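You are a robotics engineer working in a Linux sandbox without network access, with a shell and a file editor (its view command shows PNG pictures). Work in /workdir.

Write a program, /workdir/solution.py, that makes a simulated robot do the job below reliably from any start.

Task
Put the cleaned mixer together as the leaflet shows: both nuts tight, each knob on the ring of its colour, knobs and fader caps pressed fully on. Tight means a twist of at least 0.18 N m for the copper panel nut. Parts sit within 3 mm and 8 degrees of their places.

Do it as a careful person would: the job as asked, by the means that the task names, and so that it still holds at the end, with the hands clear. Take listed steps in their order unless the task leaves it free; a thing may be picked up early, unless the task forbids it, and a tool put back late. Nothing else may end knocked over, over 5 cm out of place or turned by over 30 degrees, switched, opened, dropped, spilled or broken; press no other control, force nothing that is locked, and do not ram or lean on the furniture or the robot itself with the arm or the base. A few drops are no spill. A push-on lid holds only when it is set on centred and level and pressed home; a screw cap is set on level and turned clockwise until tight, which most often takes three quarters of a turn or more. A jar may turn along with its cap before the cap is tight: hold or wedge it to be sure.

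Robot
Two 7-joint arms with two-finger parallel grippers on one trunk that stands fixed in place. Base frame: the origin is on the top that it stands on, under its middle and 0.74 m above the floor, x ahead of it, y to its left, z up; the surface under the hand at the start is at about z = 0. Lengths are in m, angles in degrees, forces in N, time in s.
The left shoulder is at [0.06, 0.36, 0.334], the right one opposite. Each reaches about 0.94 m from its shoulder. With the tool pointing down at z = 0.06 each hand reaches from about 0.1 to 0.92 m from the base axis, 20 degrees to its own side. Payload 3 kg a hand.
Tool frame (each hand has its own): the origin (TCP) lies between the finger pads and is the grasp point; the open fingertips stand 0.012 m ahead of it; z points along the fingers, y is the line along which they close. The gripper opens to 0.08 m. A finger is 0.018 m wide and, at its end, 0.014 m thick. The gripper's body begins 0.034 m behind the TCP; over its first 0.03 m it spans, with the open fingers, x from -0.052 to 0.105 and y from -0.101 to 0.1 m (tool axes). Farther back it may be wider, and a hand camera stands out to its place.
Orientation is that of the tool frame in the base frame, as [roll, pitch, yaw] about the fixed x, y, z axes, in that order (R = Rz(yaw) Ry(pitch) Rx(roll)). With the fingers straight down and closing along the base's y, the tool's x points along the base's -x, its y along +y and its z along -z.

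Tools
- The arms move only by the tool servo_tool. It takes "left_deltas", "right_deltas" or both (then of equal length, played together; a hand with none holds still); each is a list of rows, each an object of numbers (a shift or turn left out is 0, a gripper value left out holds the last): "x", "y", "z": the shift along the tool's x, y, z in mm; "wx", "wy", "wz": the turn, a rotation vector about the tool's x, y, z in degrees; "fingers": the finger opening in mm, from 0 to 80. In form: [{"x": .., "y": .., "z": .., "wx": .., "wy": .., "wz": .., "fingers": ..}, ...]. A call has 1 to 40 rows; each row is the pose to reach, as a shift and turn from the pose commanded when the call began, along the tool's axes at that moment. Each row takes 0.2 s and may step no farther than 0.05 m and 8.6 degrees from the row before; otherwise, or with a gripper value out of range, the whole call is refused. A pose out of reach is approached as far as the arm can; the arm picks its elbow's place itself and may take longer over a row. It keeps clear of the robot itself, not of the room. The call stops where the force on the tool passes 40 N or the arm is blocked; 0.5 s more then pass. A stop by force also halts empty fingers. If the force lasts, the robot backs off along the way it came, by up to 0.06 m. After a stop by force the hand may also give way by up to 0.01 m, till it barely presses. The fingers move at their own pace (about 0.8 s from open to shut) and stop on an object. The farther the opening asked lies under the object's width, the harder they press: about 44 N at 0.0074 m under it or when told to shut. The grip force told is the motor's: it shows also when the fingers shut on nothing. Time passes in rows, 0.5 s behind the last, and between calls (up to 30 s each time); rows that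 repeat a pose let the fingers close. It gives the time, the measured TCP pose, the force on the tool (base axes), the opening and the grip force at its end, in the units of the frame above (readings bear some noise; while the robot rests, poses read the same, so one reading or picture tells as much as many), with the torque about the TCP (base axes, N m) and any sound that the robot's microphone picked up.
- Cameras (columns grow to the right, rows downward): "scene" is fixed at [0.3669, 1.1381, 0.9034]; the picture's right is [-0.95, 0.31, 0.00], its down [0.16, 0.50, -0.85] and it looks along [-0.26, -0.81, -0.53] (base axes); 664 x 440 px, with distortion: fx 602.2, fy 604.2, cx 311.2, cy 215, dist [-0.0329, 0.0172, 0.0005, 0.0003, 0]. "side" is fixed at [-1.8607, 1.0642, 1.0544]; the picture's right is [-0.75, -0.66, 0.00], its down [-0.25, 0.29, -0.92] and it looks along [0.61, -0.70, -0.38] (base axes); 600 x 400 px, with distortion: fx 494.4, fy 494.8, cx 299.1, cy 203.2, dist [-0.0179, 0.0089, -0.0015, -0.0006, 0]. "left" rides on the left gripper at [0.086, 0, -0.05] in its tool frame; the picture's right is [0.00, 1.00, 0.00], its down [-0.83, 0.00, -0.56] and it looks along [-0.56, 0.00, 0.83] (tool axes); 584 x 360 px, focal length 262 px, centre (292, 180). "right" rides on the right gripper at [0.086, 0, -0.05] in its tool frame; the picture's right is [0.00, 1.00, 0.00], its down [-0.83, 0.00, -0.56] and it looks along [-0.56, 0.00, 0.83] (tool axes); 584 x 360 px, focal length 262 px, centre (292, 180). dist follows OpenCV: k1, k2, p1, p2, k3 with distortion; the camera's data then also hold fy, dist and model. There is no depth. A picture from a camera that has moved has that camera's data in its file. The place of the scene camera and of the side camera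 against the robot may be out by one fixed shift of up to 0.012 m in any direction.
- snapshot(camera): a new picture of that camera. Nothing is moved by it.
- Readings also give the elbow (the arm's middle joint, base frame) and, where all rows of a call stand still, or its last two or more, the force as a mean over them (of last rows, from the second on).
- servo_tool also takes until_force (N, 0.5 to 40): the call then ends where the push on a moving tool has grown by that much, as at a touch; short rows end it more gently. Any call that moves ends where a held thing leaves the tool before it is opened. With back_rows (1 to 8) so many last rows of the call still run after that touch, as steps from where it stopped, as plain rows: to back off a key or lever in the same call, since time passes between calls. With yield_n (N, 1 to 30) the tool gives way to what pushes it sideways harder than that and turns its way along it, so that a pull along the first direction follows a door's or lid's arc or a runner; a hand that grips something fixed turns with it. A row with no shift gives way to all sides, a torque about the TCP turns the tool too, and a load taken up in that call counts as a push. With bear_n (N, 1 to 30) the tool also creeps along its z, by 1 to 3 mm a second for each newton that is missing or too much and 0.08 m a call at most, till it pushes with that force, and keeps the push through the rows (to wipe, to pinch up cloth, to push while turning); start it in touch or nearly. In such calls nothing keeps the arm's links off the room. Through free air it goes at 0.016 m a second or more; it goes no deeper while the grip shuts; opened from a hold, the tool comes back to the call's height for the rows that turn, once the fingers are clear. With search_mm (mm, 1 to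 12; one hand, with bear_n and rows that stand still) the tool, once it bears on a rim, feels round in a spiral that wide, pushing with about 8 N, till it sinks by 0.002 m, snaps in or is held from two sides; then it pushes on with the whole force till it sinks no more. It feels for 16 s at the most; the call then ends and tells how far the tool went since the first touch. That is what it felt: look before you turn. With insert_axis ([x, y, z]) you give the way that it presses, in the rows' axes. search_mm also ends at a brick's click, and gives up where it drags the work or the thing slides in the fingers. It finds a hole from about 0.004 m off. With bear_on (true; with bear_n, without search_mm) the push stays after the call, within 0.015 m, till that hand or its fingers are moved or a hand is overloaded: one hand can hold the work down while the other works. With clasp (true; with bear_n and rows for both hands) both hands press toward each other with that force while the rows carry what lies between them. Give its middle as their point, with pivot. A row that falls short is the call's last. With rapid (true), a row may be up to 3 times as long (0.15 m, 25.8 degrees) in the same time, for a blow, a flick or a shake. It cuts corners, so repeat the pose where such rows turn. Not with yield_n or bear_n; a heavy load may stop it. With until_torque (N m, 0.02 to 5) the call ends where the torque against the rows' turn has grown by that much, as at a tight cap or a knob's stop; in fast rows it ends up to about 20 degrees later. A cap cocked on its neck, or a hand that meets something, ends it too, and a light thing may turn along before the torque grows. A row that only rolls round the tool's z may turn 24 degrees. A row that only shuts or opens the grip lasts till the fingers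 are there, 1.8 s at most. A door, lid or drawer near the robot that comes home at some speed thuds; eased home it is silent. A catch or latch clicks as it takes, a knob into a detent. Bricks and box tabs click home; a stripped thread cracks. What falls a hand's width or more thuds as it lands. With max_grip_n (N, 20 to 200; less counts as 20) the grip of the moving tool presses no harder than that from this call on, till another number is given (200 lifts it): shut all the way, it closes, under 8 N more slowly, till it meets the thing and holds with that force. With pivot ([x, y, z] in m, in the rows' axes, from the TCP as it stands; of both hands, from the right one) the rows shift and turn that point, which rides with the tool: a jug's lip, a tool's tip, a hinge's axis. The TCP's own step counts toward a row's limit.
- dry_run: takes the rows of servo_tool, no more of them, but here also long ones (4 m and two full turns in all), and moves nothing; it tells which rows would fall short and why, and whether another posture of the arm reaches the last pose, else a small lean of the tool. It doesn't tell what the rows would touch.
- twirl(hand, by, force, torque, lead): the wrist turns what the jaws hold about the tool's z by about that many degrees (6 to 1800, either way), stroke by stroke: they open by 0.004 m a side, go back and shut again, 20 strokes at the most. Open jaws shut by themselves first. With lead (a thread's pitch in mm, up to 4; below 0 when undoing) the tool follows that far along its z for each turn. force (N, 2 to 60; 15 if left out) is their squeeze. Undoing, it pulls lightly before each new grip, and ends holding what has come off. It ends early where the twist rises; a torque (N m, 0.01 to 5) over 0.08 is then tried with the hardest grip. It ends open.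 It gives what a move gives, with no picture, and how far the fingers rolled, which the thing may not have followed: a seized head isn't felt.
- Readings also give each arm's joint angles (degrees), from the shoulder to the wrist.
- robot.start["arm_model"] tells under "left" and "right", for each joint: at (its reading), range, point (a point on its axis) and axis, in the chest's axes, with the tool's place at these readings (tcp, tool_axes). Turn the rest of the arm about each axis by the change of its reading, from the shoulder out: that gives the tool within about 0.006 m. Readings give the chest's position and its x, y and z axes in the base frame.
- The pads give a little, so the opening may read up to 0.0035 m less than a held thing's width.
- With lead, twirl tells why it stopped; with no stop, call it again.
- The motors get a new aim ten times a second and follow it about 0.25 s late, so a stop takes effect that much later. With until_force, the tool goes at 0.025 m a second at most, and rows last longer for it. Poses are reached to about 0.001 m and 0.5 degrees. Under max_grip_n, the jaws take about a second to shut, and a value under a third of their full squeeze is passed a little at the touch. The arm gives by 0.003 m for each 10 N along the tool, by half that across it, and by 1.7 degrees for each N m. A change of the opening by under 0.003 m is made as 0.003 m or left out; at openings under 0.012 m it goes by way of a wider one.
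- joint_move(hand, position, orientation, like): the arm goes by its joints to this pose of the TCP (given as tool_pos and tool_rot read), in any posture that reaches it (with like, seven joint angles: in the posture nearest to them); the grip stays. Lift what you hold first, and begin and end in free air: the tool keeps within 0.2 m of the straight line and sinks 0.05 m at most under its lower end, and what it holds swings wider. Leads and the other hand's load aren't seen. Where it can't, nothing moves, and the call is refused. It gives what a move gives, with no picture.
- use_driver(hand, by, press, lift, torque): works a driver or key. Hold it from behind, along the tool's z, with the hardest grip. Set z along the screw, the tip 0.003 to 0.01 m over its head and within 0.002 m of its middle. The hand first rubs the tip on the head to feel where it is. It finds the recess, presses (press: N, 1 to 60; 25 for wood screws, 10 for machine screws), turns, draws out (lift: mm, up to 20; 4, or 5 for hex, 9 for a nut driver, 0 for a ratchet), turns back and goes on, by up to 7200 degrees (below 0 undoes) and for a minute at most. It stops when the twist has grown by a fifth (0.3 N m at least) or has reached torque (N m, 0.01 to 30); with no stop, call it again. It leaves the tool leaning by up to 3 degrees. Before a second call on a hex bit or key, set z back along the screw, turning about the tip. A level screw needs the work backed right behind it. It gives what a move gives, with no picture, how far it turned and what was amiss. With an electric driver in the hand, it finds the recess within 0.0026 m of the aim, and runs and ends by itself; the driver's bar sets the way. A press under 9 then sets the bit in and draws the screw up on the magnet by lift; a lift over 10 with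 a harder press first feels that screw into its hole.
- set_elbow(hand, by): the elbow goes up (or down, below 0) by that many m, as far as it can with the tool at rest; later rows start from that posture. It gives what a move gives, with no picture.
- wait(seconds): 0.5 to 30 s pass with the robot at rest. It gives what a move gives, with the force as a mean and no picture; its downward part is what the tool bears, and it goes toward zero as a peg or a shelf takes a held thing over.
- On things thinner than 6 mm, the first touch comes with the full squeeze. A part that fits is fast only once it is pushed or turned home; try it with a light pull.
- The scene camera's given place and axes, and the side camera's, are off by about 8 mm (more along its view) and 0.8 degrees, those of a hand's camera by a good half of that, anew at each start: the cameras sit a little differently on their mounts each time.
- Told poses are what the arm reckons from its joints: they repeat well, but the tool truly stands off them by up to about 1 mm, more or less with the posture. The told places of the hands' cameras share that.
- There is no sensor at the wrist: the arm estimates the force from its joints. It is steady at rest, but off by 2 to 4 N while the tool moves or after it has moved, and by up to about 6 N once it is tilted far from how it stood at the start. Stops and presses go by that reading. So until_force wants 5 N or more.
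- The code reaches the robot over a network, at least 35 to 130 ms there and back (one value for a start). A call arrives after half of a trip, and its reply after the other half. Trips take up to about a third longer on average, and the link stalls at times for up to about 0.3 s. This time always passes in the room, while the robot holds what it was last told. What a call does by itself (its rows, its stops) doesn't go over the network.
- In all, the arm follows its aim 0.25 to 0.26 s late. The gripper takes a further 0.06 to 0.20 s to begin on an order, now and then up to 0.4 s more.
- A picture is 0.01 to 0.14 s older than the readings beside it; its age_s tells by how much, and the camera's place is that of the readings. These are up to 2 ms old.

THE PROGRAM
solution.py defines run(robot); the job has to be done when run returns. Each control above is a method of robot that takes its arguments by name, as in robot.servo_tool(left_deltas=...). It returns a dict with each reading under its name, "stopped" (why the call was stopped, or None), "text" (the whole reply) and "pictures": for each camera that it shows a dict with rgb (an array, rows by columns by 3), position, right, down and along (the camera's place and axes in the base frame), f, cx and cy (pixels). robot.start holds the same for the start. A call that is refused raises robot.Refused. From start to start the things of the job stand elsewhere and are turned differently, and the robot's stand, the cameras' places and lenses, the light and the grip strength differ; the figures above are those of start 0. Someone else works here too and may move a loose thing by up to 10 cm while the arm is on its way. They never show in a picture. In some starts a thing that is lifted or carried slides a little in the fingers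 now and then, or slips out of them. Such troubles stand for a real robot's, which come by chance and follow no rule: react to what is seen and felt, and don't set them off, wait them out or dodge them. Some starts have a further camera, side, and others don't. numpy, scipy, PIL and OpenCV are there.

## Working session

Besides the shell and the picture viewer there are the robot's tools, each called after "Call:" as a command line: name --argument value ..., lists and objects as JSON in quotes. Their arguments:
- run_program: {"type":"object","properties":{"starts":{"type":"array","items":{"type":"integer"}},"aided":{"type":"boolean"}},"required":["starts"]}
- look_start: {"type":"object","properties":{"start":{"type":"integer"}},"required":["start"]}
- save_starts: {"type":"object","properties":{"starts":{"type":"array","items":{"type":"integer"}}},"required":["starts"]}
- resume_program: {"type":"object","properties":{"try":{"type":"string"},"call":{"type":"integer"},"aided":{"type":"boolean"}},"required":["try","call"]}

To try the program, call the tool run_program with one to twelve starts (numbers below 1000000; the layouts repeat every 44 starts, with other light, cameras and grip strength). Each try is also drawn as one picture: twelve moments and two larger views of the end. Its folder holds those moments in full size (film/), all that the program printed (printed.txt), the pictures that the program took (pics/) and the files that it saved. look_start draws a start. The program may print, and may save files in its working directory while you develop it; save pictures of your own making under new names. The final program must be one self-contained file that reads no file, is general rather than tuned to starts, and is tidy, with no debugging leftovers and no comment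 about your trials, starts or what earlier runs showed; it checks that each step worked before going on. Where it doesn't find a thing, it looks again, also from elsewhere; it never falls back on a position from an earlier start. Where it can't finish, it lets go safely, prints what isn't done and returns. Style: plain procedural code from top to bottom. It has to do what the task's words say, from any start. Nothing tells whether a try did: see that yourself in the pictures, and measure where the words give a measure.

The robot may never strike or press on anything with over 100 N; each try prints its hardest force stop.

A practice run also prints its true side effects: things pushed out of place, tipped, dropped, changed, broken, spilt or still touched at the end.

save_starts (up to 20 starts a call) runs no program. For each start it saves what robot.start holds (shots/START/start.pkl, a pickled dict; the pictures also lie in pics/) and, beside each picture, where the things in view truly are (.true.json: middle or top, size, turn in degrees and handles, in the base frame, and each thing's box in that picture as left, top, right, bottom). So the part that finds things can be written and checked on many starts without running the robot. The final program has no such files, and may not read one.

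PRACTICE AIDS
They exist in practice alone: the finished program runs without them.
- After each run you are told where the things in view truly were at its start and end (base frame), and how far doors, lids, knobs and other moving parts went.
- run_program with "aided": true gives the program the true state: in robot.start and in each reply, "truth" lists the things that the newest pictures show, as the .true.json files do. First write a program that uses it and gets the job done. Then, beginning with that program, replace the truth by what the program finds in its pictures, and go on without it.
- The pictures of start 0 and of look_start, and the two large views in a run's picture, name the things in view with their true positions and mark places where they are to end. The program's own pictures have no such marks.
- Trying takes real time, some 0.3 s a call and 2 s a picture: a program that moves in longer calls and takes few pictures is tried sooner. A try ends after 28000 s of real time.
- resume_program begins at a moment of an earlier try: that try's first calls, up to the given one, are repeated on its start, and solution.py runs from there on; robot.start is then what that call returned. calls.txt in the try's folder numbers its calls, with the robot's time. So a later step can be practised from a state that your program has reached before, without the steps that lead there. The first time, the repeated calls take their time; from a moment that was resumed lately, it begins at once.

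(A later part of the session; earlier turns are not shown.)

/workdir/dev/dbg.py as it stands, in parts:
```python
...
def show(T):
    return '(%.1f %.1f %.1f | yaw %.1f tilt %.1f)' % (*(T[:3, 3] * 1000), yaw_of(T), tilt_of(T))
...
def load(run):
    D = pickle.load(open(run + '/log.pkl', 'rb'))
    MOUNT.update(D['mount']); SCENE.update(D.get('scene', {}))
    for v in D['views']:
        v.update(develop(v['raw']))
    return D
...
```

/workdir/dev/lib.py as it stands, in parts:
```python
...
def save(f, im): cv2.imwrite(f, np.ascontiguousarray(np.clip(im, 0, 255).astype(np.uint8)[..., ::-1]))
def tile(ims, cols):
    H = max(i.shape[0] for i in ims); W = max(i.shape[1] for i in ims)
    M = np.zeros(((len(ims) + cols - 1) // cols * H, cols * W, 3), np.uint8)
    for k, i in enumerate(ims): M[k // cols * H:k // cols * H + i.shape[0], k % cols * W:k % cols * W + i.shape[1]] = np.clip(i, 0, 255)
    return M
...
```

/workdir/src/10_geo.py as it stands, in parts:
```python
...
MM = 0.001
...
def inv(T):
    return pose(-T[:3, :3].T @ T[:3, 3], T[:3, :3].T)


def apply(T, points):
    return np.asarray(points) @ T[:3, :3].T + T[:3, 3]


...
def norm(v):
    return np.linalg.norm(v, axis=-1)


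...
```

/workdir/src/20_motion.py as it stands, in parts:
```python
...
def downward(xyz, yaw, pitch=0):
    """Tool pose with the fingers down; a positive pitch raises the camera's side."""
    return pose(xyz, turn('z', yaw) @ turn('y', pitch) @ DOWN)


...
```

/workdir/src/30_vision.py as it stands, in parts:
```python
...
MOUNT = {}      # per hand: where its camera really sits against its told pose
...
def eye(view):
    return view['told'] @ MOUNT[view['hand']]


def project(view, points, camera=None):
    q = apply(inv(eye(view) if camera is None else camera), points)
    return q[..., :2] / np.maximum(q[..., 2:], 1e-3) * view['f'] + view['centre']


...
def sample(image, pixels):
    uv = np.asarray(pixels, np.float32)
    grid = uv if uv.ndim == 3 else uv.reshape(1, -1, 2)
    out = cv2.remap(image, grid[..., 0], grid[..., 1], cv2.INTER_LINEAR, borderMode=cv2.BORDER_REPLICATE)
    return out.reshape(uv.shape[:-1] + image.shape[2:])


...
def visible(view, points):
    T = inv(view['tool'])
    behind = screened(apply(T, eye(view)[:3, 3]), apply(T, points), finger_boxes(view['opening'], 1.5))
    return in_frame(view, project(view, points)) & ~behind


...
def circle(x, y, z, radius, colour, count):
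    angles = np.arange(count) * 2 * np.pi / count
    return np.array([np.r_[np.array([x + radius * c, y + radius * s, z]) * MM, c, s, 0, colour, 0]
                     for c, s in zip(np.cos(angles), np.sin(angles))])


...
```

```bash
cd /workdir; cut -c1-420 runs/009_start3/notes.txt | sed 's/stopped: None //; s/the commanded pose now.*//' 
```

```text
[ 165.3 #108]   servo ['left'] 14 {'until_force': 8} pos [242.3 -10.4  26.6] F [2.3, 0.3, -0.2] M [-0.2, 0.21, 0.01] w 0.0396 0.1
[ 166.8 #109] picked None 0.0227 26.8 (242.3 -10.4 26.6 | yaw 120.2 tilt 179.9)
[ 175.1 #116]   servo ['left'] 15 {'until_force': 6} stopped: row 8 (left hand): touch pos [480.5  91.6  75.1] F [3.1, -0.6, 1.3] M [-0.09, 0.29, -0.04] w 0.0227 26.4
[ 175.1 #116] rest (480.5 91.6 75.1 | yaw -179.7 tilt 179.8) goal (480.5 91.4 70.1 | yaw -179.6 tilt 179.6)
[ 180.2 #118]   servo ['left'] 3 {'bear_n': 5, 'search_mm': 3} stopped: row 3 (left hand): it sank and bears again, or is held from two sides pos [480.6  91.6  75. ] F [2.6, -0.2, 1.6] M [-0.09, 0.24, -0.05] w 0.0227 26.6
[ 180.2 #118]    text: the left tool went since the first touch: [0.0, 0.0, 0.0]
[ 180.2 #118] (480.6 91.6 75.0 | yaw -179.2 tilt 179.6)
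[ 180.2 #118] CHECKPOINT nutset
[ 187.3 #119]   twirl {'hand': 'left', 'by': 90, 'lead': 1, 'torque': 0.25} pos [480.4  91.5  74.8] F [4.2, 1.6, 0.5] M [-0.24, 0.36, -0.03] w 0.0359 q [3.5, 22.5, 26.1, 136.4, -23.9, 24.9, -39.7] fingers rolled: 90.0 | strokes: 2
[ 187.3 #119] (480.4 91.5 74.8 | yaw 90.6 tilt 179.7)
[ 216.0 #121]   twirl {'hand': 'left', 'by': 400, 'lead': 1, 'torque': 0.25} pos [480.4  91.8  73.4] F [1.6, 1.3, 0.2] M [-0.2, 0.15, -0.18] w 0.0359 q [-3.2, 24.4, 32.2, 135.6, -30.8, 26.6, -75.1] fingers rolled: 400.0 | strokes: 4
[ 216.0 #121] (480.4 91.8 73.4 | yaw 50.3 tilt 179.5) ([0.48, 0.092, 0.066], 95.0, 0)
[ 244.7 #123]   twirl {'hand': 'left', 'by': 400, 'lead': 1, 'torque': 0.25} pos [480.7  91.6  72.6] F [3.5, 0.6, -0.7] M [0.04, 0.36, -0.05] w 0.0359 q [-10.1, 26.9, 38.5, 135.0, -37.8, 28.4, -110.4] fingers rolled: 400.0 | strokes: 4
[ 244.7 #123] (480.7 91.6 72.6 | yaw 10.1 tilt 179.4) ([0.48, 0.092, 0.065], 55.0, 0)
[ 273.3 #125]   twirl {'hand': 'left', 'by': 400, 'lead': 1, 'torque': 0.25} pos [479.4  91.8  71.5] F [3.1, -0.8, 0.9] M [-0.04, 0.25, -0.05] w 0.0359 q [-16.7, 30.0, 44.7, 134.4, -45.0, 31.0, -145.6] fingers rolled: 400.0 | strokes: 4
[ 273.3 #125] (479.4 91.8 71.5 | yaw -30.0 tilt 179.2) ([0.48, 0.092, 0.064], 15.0, 0)
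[ 274.9 #128] ([0.48, 0.092, 0.064], 15.0, 0)
[ 274.9 #128] CHECKPOINT knobs
[ 286.9 #132]   servo ['left'] 13 {'until_force': 8} pos [ 275.9 -154.1   30.2] F [3.2, 2.3, 3.0] M [-0.31, 0.24, 0.07] w 0.0359 0.1
[ 288.2 #133] picked None 0.0152 26.8 (275.8 -154.1 30.2 | yaw 120.0 tilt 179.9)
[ 298.4 #140]   servo ['left'] 21 {'until_force': 6} stopped: row 19 (left hand): touch pos [453.6  -0.1  75.8] F [0.7, 2.1, 3.3] M [-0.11, 0.11, 0.13] w 0.0152 26.7
[ 298.4 #140] rest (453.6 -0.1 75.8 | yaw -179.6 tilt 179.4) goal (453.2 0.2 72.5 | yaw -179.6 tilt 179.6)
[ 300.1 #142]   servo ['left'] 5 {'bear_n': 8} pos [453.7  -0.1  75.8] F [-0.5, 3.4, 7.2] M [-0.11, 0.14, 0.14] w 0.0152 27.0
[ 300.1 #142] 8 (453.7 -0.1 75.8 | yaw -179.6 tilt 179.4)
[ 301.6 #143]   servo ['left'] 5 {'bear_n': 15} pos [453.7  -0.2  75.4] F [-1.1, 4.9, 15.7] M [-0.14, 0.08, 0.16] w 0.0152 27.3
[ 301.6 #143] 15 (453.7 -0.2 75.4 | yaw -179.6 tilt 179.3)
[ 303.2 #144]   servo ['left'] 5 {'bear_n': 22} pos [453.6  -0.   74.8] F [-6.1, 8.6, 23.9] M [-0.03, 0.08, 0.22] w 0.0151 26.9
[ 303.2 #144]    text: heard: snap
[ 303.2 #144] 22 (453.6 -0.0 74.8 | yaw -179.7 tilt 179.4)
[ 304.7 #145]   servo ['left'] 5 {'bear_n': 30} pos [453.8  -0.2  74.8] F [-8.6, 10.9, 31.3] M [-0.01, 0.07, 0.21] w 0.0151 27.2
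[ 304.7 #145] 30 (453.8 -0.2 74.8 | yaw -179.7 tilt 179.3)
[ 308.5 #149] ([0.453, 0.0, 0.065], -120.0, 0)
[ 315.1 #152]   servo ['left'] 14 {'until_force': 8} pos [259.1 -71.1  30.3] F [3.1, 1.0, 1.0] M [-0.23, 0.31, 0.03] w 0.0352 0.1
[ 316.5 #153] picked None 0.0152 27.1 (259.1 -71.1 30.3 | yaw 119.9 tilt 179.8)
[ 324.4 #160]   servo ['left'] 21 {'until_force': 6} stopped: row 7 (left hand): touch pos [454.6  54.8  86.8] F [1.2, -0.7, 0.3] M [-0.06, 0.14, -0.03] w 0.0152 26.4
[ 324.4 #160] rest (454.6 54.8 86.8 | yaw -179.3 tilt 179.7) goal (454.3 55.2 72.8 | yaw -179.6 tilt 179.6)
[ 329.0 #162]   servo ['left'] 5 {'bear_n': 8, 'search_mm': 3} stopped: row 5 (left hand): it sank and bears again, or is held from two sides pos [453.6  56.1  76.2] F [1.7, -0.2, 2.2] M [0.0, 0.13, -0.02] w 0.0152 27.3
[ 329.0 #162]    text: the left tool went since the first touch: [-0.0012, 0.0012, -0.0104]
[ 329.0 #162] 8 (453.6 56.1 76.2 | yaw -179.4 tilt 179.3)
[ 335.9 #163]   servo ['left'] 5 {'bear_n': 15, 'search_mm': 3} stopped: row 5 (left hand): it sank and bears again, or is held from two sides pos [451.2  54.5  76. ] F [1.2, 1.5, 6.5] M [-0.25, 0.12, -0.12] w 0.0151 26.9
[ 335.9 #163]    text: the left tool went since the first touch: [-0.0024, -0.0012, 0.0001]
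[ 335.9 #163] 15 (451.2 54.5 76.0 | yaw -179.4 tilt 178.4)
[ 342.1 #164]   servo ['left'] 5 {'bear_n': 22, 'search_mm': 3} stopped: row 5 (left hand): it sank and bears again, or is held from two sides pos [452.2  54.5  75. ] F [3.1, 2.5, -0.2] M [-0.22, 0.11, -0.05] w 0.0151 26.9
[ 342.1 #164]    text: the left tool went since the first touch: [0.0007, 0.0001, -0.0009] | heard: snap
[ 342.1 #164] 22 (452.2 54.5 75.0 | yaw -179.3 tilt 178.2)
[ 349.0 #165]   servo ['left'] 5 {'bear_n': 30, 'search_mm': 3} stopped: row 5 (left hand): it sank and bears again, or is held from two sides pos [450.8  54.9  74.7] F [1.1, 0.2, 0.1] M [-0.16, -0.05, -0.18] w 0.015 27.1
[ 349.0 #165]    text: the left tool went since the first touch: [-0.0013, 0.0006, 0.0]
[ 349.0 #165] 30 (450.8 54.9 74.7 | yaw -179.2 tilt 177.6)
[ 351.6 #169] ([0.452, 0.055, 0.065], -16.0, 0)
[ 359.0 #172]   servo ['left'] 13 {'until_force': 8} pos [ 269.5 -302.4   28.7] F [3.9, 0.7, 1.9] M [0.03, 0.37, 0.06] w 0.04 0.1
[ 360.7 #173] picked None 0.0135 26.9 (269.5 -302.4 28.7 | yaw 104.0 tilt 179.8)
[ 370.9 #180]   servo ['left'] 22 {'until_force': 6} stopped: row 17 (left hand): touch pos [375.3  -0.7  74.4] F [0.9, 0.0, 3.1] M [0.03, 0.17, 0.14] w 0.0135 27.0
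[ 370.9 #180] rest (375.3 -0.7 74.4 | yaw -179.4 tilt 179.5) goal (375.2 -0.4 70.2 | yaw -179.6 tilt 179.6)
[ 372.5 #182]   servo ['left'] 5 {'bear_n': 8} pos [375.8  -1.   74.2] F [0.6, 0.8, 8.0] M [0.04, 0.19, 0.14] w 0.0135 27.5
[ 372.5 #182] 8 (375.8 -1.0 74.2 | yaw -179.4 tilt 179.4)
[ 374.1 #183]   servo ['left'] 5 {'bear_n': 15} pos [376.1  -1.1  73.8] F [-3.0, 4.1, 18.9] M [0.05, 0.2, 0.12] w 0.0135 27.0
[ 374.1 #183] 15 (376.1 -1.1 73.8 | yaw -179.4 tilt 179.4)
[ 375.6 #184]   servo ['left'] 5 {'bear_n': 22} pos [375.9  -1.   73.2] F [-5.0, 6.0, 24.1] M [0.05, 0.26, 0.05] w 0.0135 26.6
[ 375.6 #184]    text: heard: snap
[ 375.6 #184] 22 (375.9 -1.0 73.2 | yaw -179.4 tilt 179.5)
[ 377.2 #185]   servo ['left'] 5 {'bear_n': 30} pos [375.9  -1.1  73.2] F [-6.2, 7.6, 29.6] M [0.08, 0.29, 0.07] w 0.0135 26.9
[ 377.2 #185] 30 (375.9 -1.1 73.2 | yaw -179.4 tilt 179.4)
[ 380.2 #188] ([0.376, -0.001, 0.064], -89.0, 0)
```

```bash
cd /workdir; cut -c1-330 runs/010_start0/notes.txt | sed 's/stopped: None //; s/the commanded pose now.*//' | grep -v "servo \[" | head -70
```

```text
[   7.5 #3] right hand would fall short: row 1, 2 (row 1: the arm would meet the robot's body; short by 0.027 m and 18.0 degrees; no clear posture reaches the last pose from here; it does with the tool turned by [-12.0, 8.0, 4.0] degrees about the base axes)
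[   7.5 #9] right hand would fall short: row 1, 2 (row 1: joint 4 at its end (1 is at the shoulder); short by 0.205 m and 16.0 degrees; no clear posture reaches the last pose from here)
[   7.5 #14] A right -20  lea lea   .   .   .   .   .   .   .   .   . lea
[   7.5 #26] A right   0    .   .   .   .   .   .   .   .   .   .   .   .
[   7.5 #38] A right  20    .   .   .   .   .   .   . lea   .   .   .   .
[   7.5 #39] right hand would fall short: row 1, 2 (row 1: joint 4 at its end (1 is at the shoulder); short by 0.253 m and 116.0 degrees; no clear posture reaches the last pose from here)
[   7.5 #45] right hand would fall short: row 2 (row 2: the arm would meet the robot's body; short by 0.031 m and 0.0 degrees; no clear posture reaches the last pose from here; it does with the tool turned by [-4.0, 15.0, 0.0] degrees about the base axes)
[   7.5 #50] A right  40    .   .   .   .   . lea lea lea   .   .   .   .
[  22.6 #53] left hand would fall short: row 2 (row 2: the arm would meet the robot's body; short by 0.035 m and 0.0 degrees; no clear posture reaches the last pose from here; it does with the tool turned by [-4.0, 15.0, 0.0] degrees about the base axes)
[  22.6 #59] left hand would fall short: row 1, 2 (row 1: the arm would meet the other arm; short by 0.144 m and 9.0 degrees; no clear posture reaches the last pose from here)
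[  22.6 #64] A left  -20  lea lea   .   .   .   .   .   .   .   .   . lea
[  22.6 #76] A left    0    .   .   .   .   .   .   .   .   .   .   .   .
[  22.6 #88] A left   20    .   .   .   .   .   .   . lea   .   .   .   .
[  22.6 #89] left hand would fall short: row 1, 2 (row 1: the arm would meet the other arm; short by 0.214 m and 81.0 degrees; no clear posture reaches the last pose from here)
[  22.6 #95] left hand would fall short: row 2 (row 2: the arm would meet the robot's body; short by 0.031 m and 0.0 degrees; no clear posture reaches the last pose from here; it does with the tool turned by [-4.0, 15.0, 0.0] degrees about the base axes)
[  22.6 #100] A left   40    .   .   .   .   .   . lea lea   .   .   .   .
[  37.5 #114] B right -20  alt alt lea   .   .   .   .   .   .   . lea alt
[  37.5 #126] B right   0  lea lea   .   .   . lea   . lea   .   .   . lea
[  37.5 #138] B right  20  lea lea   .   . lea lea lea lea lea   .   . lea
[  37.5 #150] B right  40    .   .   .   . lea  OK  OK  OK lea   .   .   .
[  52.5 #164] B left  -20   OK  OK lea   .   .   .   .   .   .   . lea  OK
[  52.5 #176] B left    0  lea lea lea   .   . lea   . lea lea   .   . lea
[  52.5 #188] B left   20  lea lea   .   . lea lea lea lea lea   .   . lea
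[  52.5 #200] B left   40    .   .   .   . lea  OK  OK  OK lea   .   .   .
[  67.3 #214] C right -20  alt alt lea   .   .   .   . lea   .   . lea alt
[  67.3 #226] C right   0  alt alt lea   . lea lea   . lea lea   . lea alt
[  67.3 #238] C right  20  lea lea   .   . lea lea lea lea lea   .   . lea
[  67.3 #250] C right  40    .   .   . lea  OK  OK  OK  OK lea lea   .   .
[  82.4 #264] C left  -20  alt  OK lea   .   .   .   .   .   .   .   . alt
[  82.4 #276] C left    0  alt alt lea   .   . lea   . lea lea   .   . alt
[  82.4 #288] C left   20  lea lea   .   .   . lea lea lea lea   .   . lea
[  82.4 #300] C left   40    .   .   .   .   .   . alt  OK lea   .   .   .
[ 136.9 #318] contact 0 0 (648.8 416.0 134.5 | yaw -95.7 tilt 178.8)
[ 139.6 #320] contact 45 0 (650.2 414.1 149.5 | yaw -95.6 tilt 171.5)
[ 142.7 #322] contact 55 0 (650.8 413.6 163.4 | yaw -95.4 tilt 165.4)
[ 145.2 #324] contact 65 0 (650.7 414.6 181.2 | yaw -95.0 tilt 160.4)
[ 148.1 #326] contact -20 0 (651.4 417.6 194.1 | yaw -94.2 tilt 165.2)
[ 150.8 #328] contact -30 0 (652.1 420.6 204.5 | yaw -93.2 tilt 172.3)
[ 153.6 #330] contact -40 0 (652.6 421.9 213.6 | yaw -91.7 tilt 176.0)
[ 155.8 #332] contact 0 25 (651.2 422.2 234.2 | yaw -91.7 tilt 177.0)
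[ 158.4 #334] contact 0 40 (649.3 422.8 252.2 | yaw -91.9 tilt 178.2)
[ 162.8 #337]   wait {'seconds': 1} pos [648.7 423.1 348.9] F [-14.2, -1.0, -7.0] M [0.21, -0.89, -0.1] w 0.0 q [40.0, 8.9, -48.4, 108.6, 7.1, 64.1, 77.5] 
[ 167.8 #340]   wait {'seconds': 1} pos [648.9 422.9 349.1] F [-0.6, -2.2, 0.1] M [0.43, -0.08, -0.06] w 0.0 q [40.0, 8.8, -48.4, 108.7, 7.0, 63.9, 77.5] 
[ 167.8 #340] 33.9
```

```bash
cd /workdir; cut -c1-300 runs/010_start0/notes.txt | sed 's/stopped: None //; s/the commanded pose now.*//' | sed -n 31,42p; ls -la --time-style=full-iso runs/009_start3/notes.txt runs/010_start0/notes.txt
```

```text
[  82.4 #288] C left   20  lea lea   .   .   . lea lea lea lea   .   . lea
[  82.4 #300] C left   40    .   .   .   .   .   . alt  OK lea   .   .   .
[ 133.7 #316]   servo ['left'] 14 {} stopped: row 14 (left hand): the force on the tool passed its limit at 98 N (the readings are from after the stop) pos [647.1 414.8 129.9] F [0.4, -0.1, 0.6] M [0.16, -0.06, -0.19] w 0.0304 0.0
[ 134.9 #317]   servo ['left'] 4 {} stopped: row 3 (left hand): the force on the tool passed its limit at 61 N (the readings are from after the stop) pos [648.1 415.4 149.3] F [-0.2, 0.2, -1.3] M [0.15, -0.14, 0.15] w 0.0304 0.0
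[ 136.9 #318]   servo ['left'] 26 {'until_force': 7} stopped: row 7 (left hand): touch pos [648.8 416.  134.5] F [-2.5, 0.9, -0.1] M [0.17, -0.27, -0.08] w 0.0304 0.0
[ 136.9 #318] contact 0 0 (648.8 416.0 134.5 | yaw -95.7 tilt 178.8)
[ 138.3 #319]   servo ['left'] 9 {} stopped: row 4 (left hand): the force on the tool passed its limit at 89 N (the readings are from after the stop) pos [650.6 413.9 155.1] F [0.1, 0.3, 1.6] M [0.02, 0.07, 0.16] w 0.0304 0.0
[ 139.6 #320]   servo ['left'] 27 {'until_force': 7} stopped: row 4 (left hand): the force on the tool passed its limit at 40 N (the readings are from after the stop) pos [650.2 414.1 149.5] F [0.3, 1.4, 1.4] M [-0.12, -0.09, -0.05] w 0.0304 0.0
[ 139.6 #320] contact 45 0 (650.2 414.1 149.5 | yaw -95.6 tilt 171.5)
[ 140.8 #321]   servo ['left'] 9 {} stopped: row 3 (left hand): the force on the tool passed its limit at 52 N (the readings are from after the stop) pos [650.6 413.7 175.8] F [-0.3, 1.1, 0.3] M [0.08, -0.34, 0.07] w 0.0304 0.1
[ 142.7 #322]   servo ['left'] 30 {'until_force': 7} stopped: row 6 (left hand): touch pos [650.8 413.6 163.4] F [-3.5, 0.4, 0.2] M [-0.05, -0.55, -0.04] w 0.0304 0.1
[ 142.7 #322] contact 55 0 (650.8 413.6 163.4 | yaw -95.4 tilt 165.4)
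-rw-r--r-- 1 agent agent 7081 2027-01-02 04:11:13.064455475 +0000 runs/009_start3/notes.txt
-rw-r--r-- 1 agent agent 8866 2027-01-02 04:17:43.056471925 +0000 runs/010_start0/notes.txt
```

View /workdir/runs/010_start0/film.png

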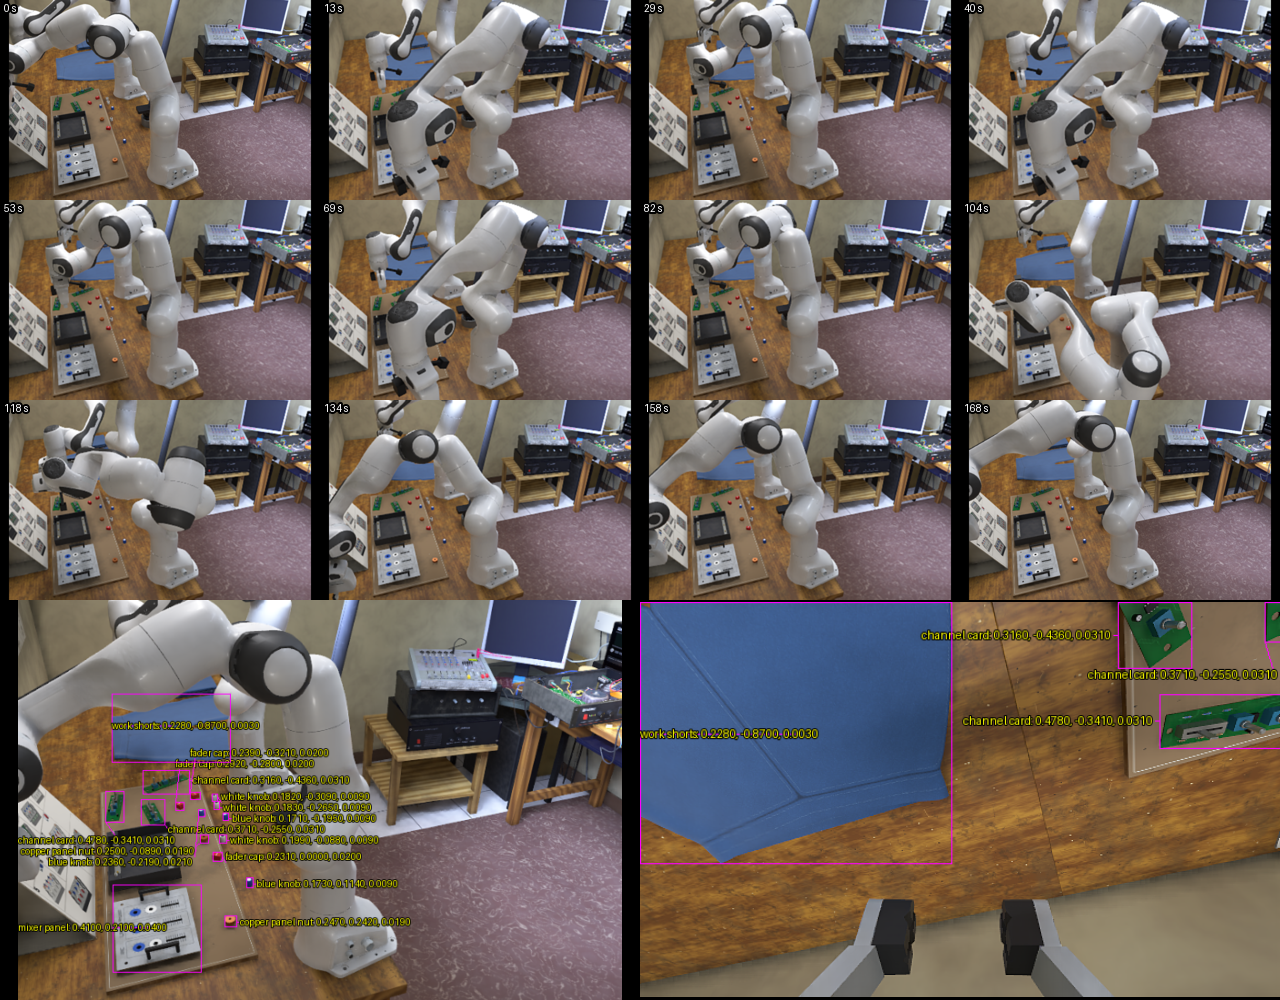

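```bash
cd /workdir; cat > dev/a12.py <<'E'
exec(open('dev/lib.py').read())
D=load('runs/010_start0')
D7=pickle.load(open('runs/007_start0/log.pkl','rb')); MOUNT.update(D7['mount'])
ims=[]
for v,yaw in zip(D['views'],(0,90,180)):
    print(show(v['tool']))
    T=downward((0.42,-0.13,0.25),yaw)
    # rectify on the plane through the tool axis that faces the camera
    a=np.arange(-130,131,0.5)*MM; z=np.arange(-150,30,0.5)*MM
    A,Z=np.meshgrid(a,z)
    P=np.stack([A,0*A,Z],-1) if yaw!=90 else np.stack([0*A,A,Z],-1)
    im=sample(v['raw'].astype(np.float32),project(v,apply(T,P))).astype(np.uint8).copy()
    for k in range(-120,121,20): cv2.line(im,(260+2*k,0),(260+2*k,360),(0,255,0) if k else (255,0,0),1) if k%40==0 else None
    for k in range(-140,21,20): cv2.line(im,(0,300+2*k),(520,300+2*k),(0,255,0) if k else (255,0,0),1) if k%40==0 else None
    print(apply(inv(T),eye(v)[:3,3])*1000)
    ims.append(im)
ims.append(D['views'][0]['raw'])
save('pics/m.png',tile(ims,2))
E
python3 dev/a12.py
```

```text
(420.2 104.9 356.0 | yaw 89.8 tilt 130.0)
[  7.36 333.48 -71.04]
(420.3 104.9 357.0 | yaw 90.2 tilt 130.2)
[-333.69    7.17  -72.51]
(419.5 104.4 357.0 | yaw 89.9 tilt 129.7)
[  -8.17 -332.77  -71.74]
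```

View /workdir/pics/m.png

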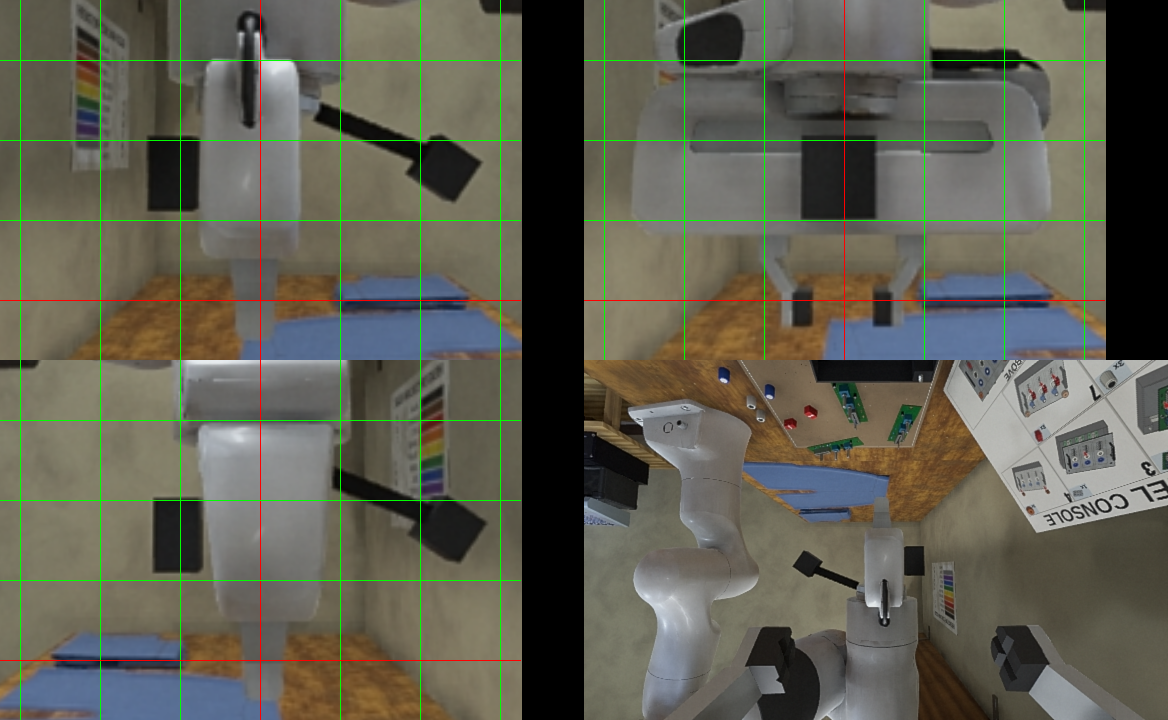

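```bash
cd /workdir; cat > dev/a13.py <<'E'
exec(open('dev/lib.py').read())
ims=[]
for s in (17,8,2,15,10,6):
    D=load(f'runs/005_start{s}')
    for v in D['views']:
        if isinstance(v['tag'],tuple):
            u=project(v,np.array(v['tag'][1]['centre']))
            im=cv2.getRectSubPix(v['raw'],(64,64),tuple(u.tolist()))
            ims.append(cv2.resize(im,None,fx=2,fy=2,interpolation=cv2.INTER_CUBIC))
A=tile(ims,10)
D=load('runs/009_start3')
print([(v['id'],v['tag']) for v in D['views']])
B=tile([D['views'][i]['raw'][150:360,132:452] for i in (1,2,3,7,10,11,14,19,22,23,25,26) if i<len(D['views'])],4)
save('pics/m.png',np.vstack([A,B]))
E
python3 dev/a13.py
```

```text
[(0, 'nut'), (1, 'nut'), (2, 'nut'), (3, 'nut'), (4, 'nut'), (5, 'nut'), (6, 'nut'), (7, 'nut'), (8, 'nut'), (9, 'knob'), (10, 'knob'), (11, 'knob'), (12, 'knob'), (13, 'knob'), (14, 'knob'), (15, 'knob'), (16, 'knob'), (17, 'knob'), (18, 'knob'), (19, 'knob'), (20, 'knob'), (21, 'cap'), (22, 'cap'), (23, 'cap'), (24, 'cap'), (25, 'cap')]
```

View /workdir/pics/m.png

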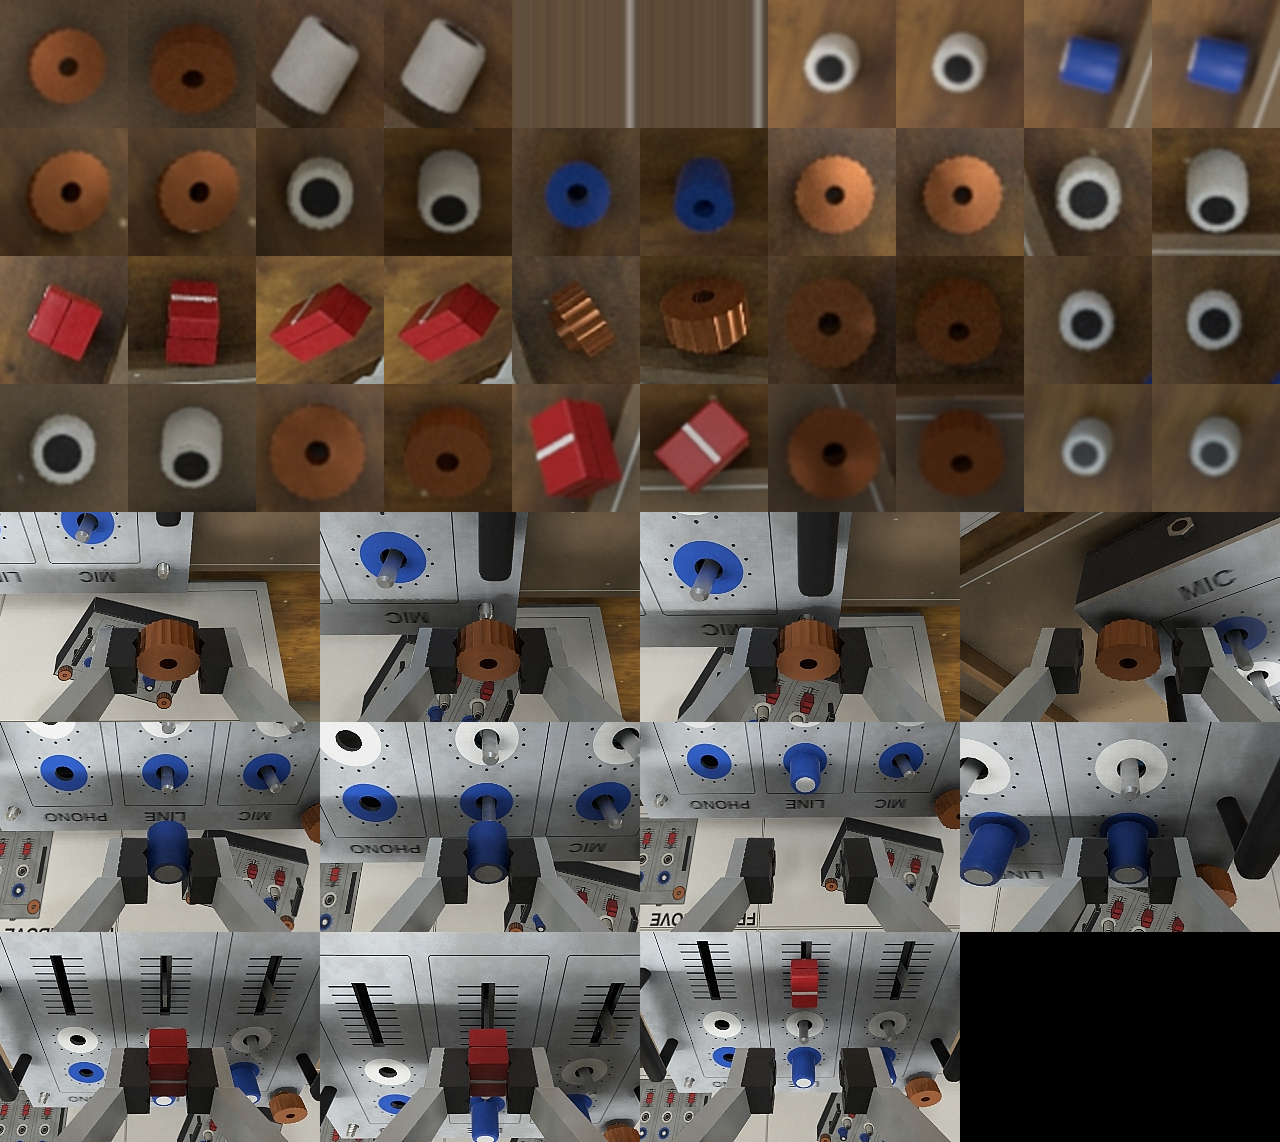

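```bash
cd /workdir; cat > dev/a14.py <<'E'
exec(open('dev/lib.py').read())
S=260
def px(a,b): return (int(330+a*S), int(330-b*S))
im=np.full((620,800,3),255,np.uint8)
rng=np.random.default_rng(0)
bg=[];fg=[]
for r in ['005_start%d'%s for s in (17,8,2,15,10,6)]+['008_start3','008_start16','007_start0']:
    D=load('runs/'+r)
    for v in D['views']:
        tr=D.get('truth') or v['truth']
        if v['tag'] in ('card held','panel held','card seated','panel seated'): continue
        L=np.log(v['rgb']+6); ab=np.dstack([L[...,0]-L[...,1],L[...,1]-L[...,2]])
        for t in tr:
            col={'copper panel nut':(255,120,0),'blue knob':(0,0,255),'white knob':(0,0,0),'fader cap':(255,0,0)}.get(t['name'])
            if col is None: continue
            c=np.array(t['centre'])
            if not visible(v,c[None]+np.array([[0,0,0],[0.02,0,0],[-0.02,0,0],[0,0.02,0],[0,-0.02,0]])).all() or norm(c-eye(v)[:3,3])>0.4: continue
            u=project(v,c); R=v['f']*0.006/norm(c-eye(v)[:3,3])
            an=np.arange(16)*np.pi/8; ring=np.c_[np.cos(an),np.sin(an)]
            fg.append((np.median(sample(ab,u+ring*R),0),col))
            for p in sample(ab,u+ring*R*3.6)[::2]: bg.append(p)
for p in bg: cv2.circle(im,px(*p),1,(120,200,120),-1)
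for p,col in fg: cv2.circle(im,px(*p),2,col,-1)
for k in (-1,-0.5,0,0.5,1,1.5):
    cv2.line(im,px(k,-2),px(k,2),(200,200,200));cv2.line(im,px(-2,k),px(2,k),(200,200,200))
save('pics/m.png',im)
E
python3 dev/a14.py
```

```text
(no output)
```

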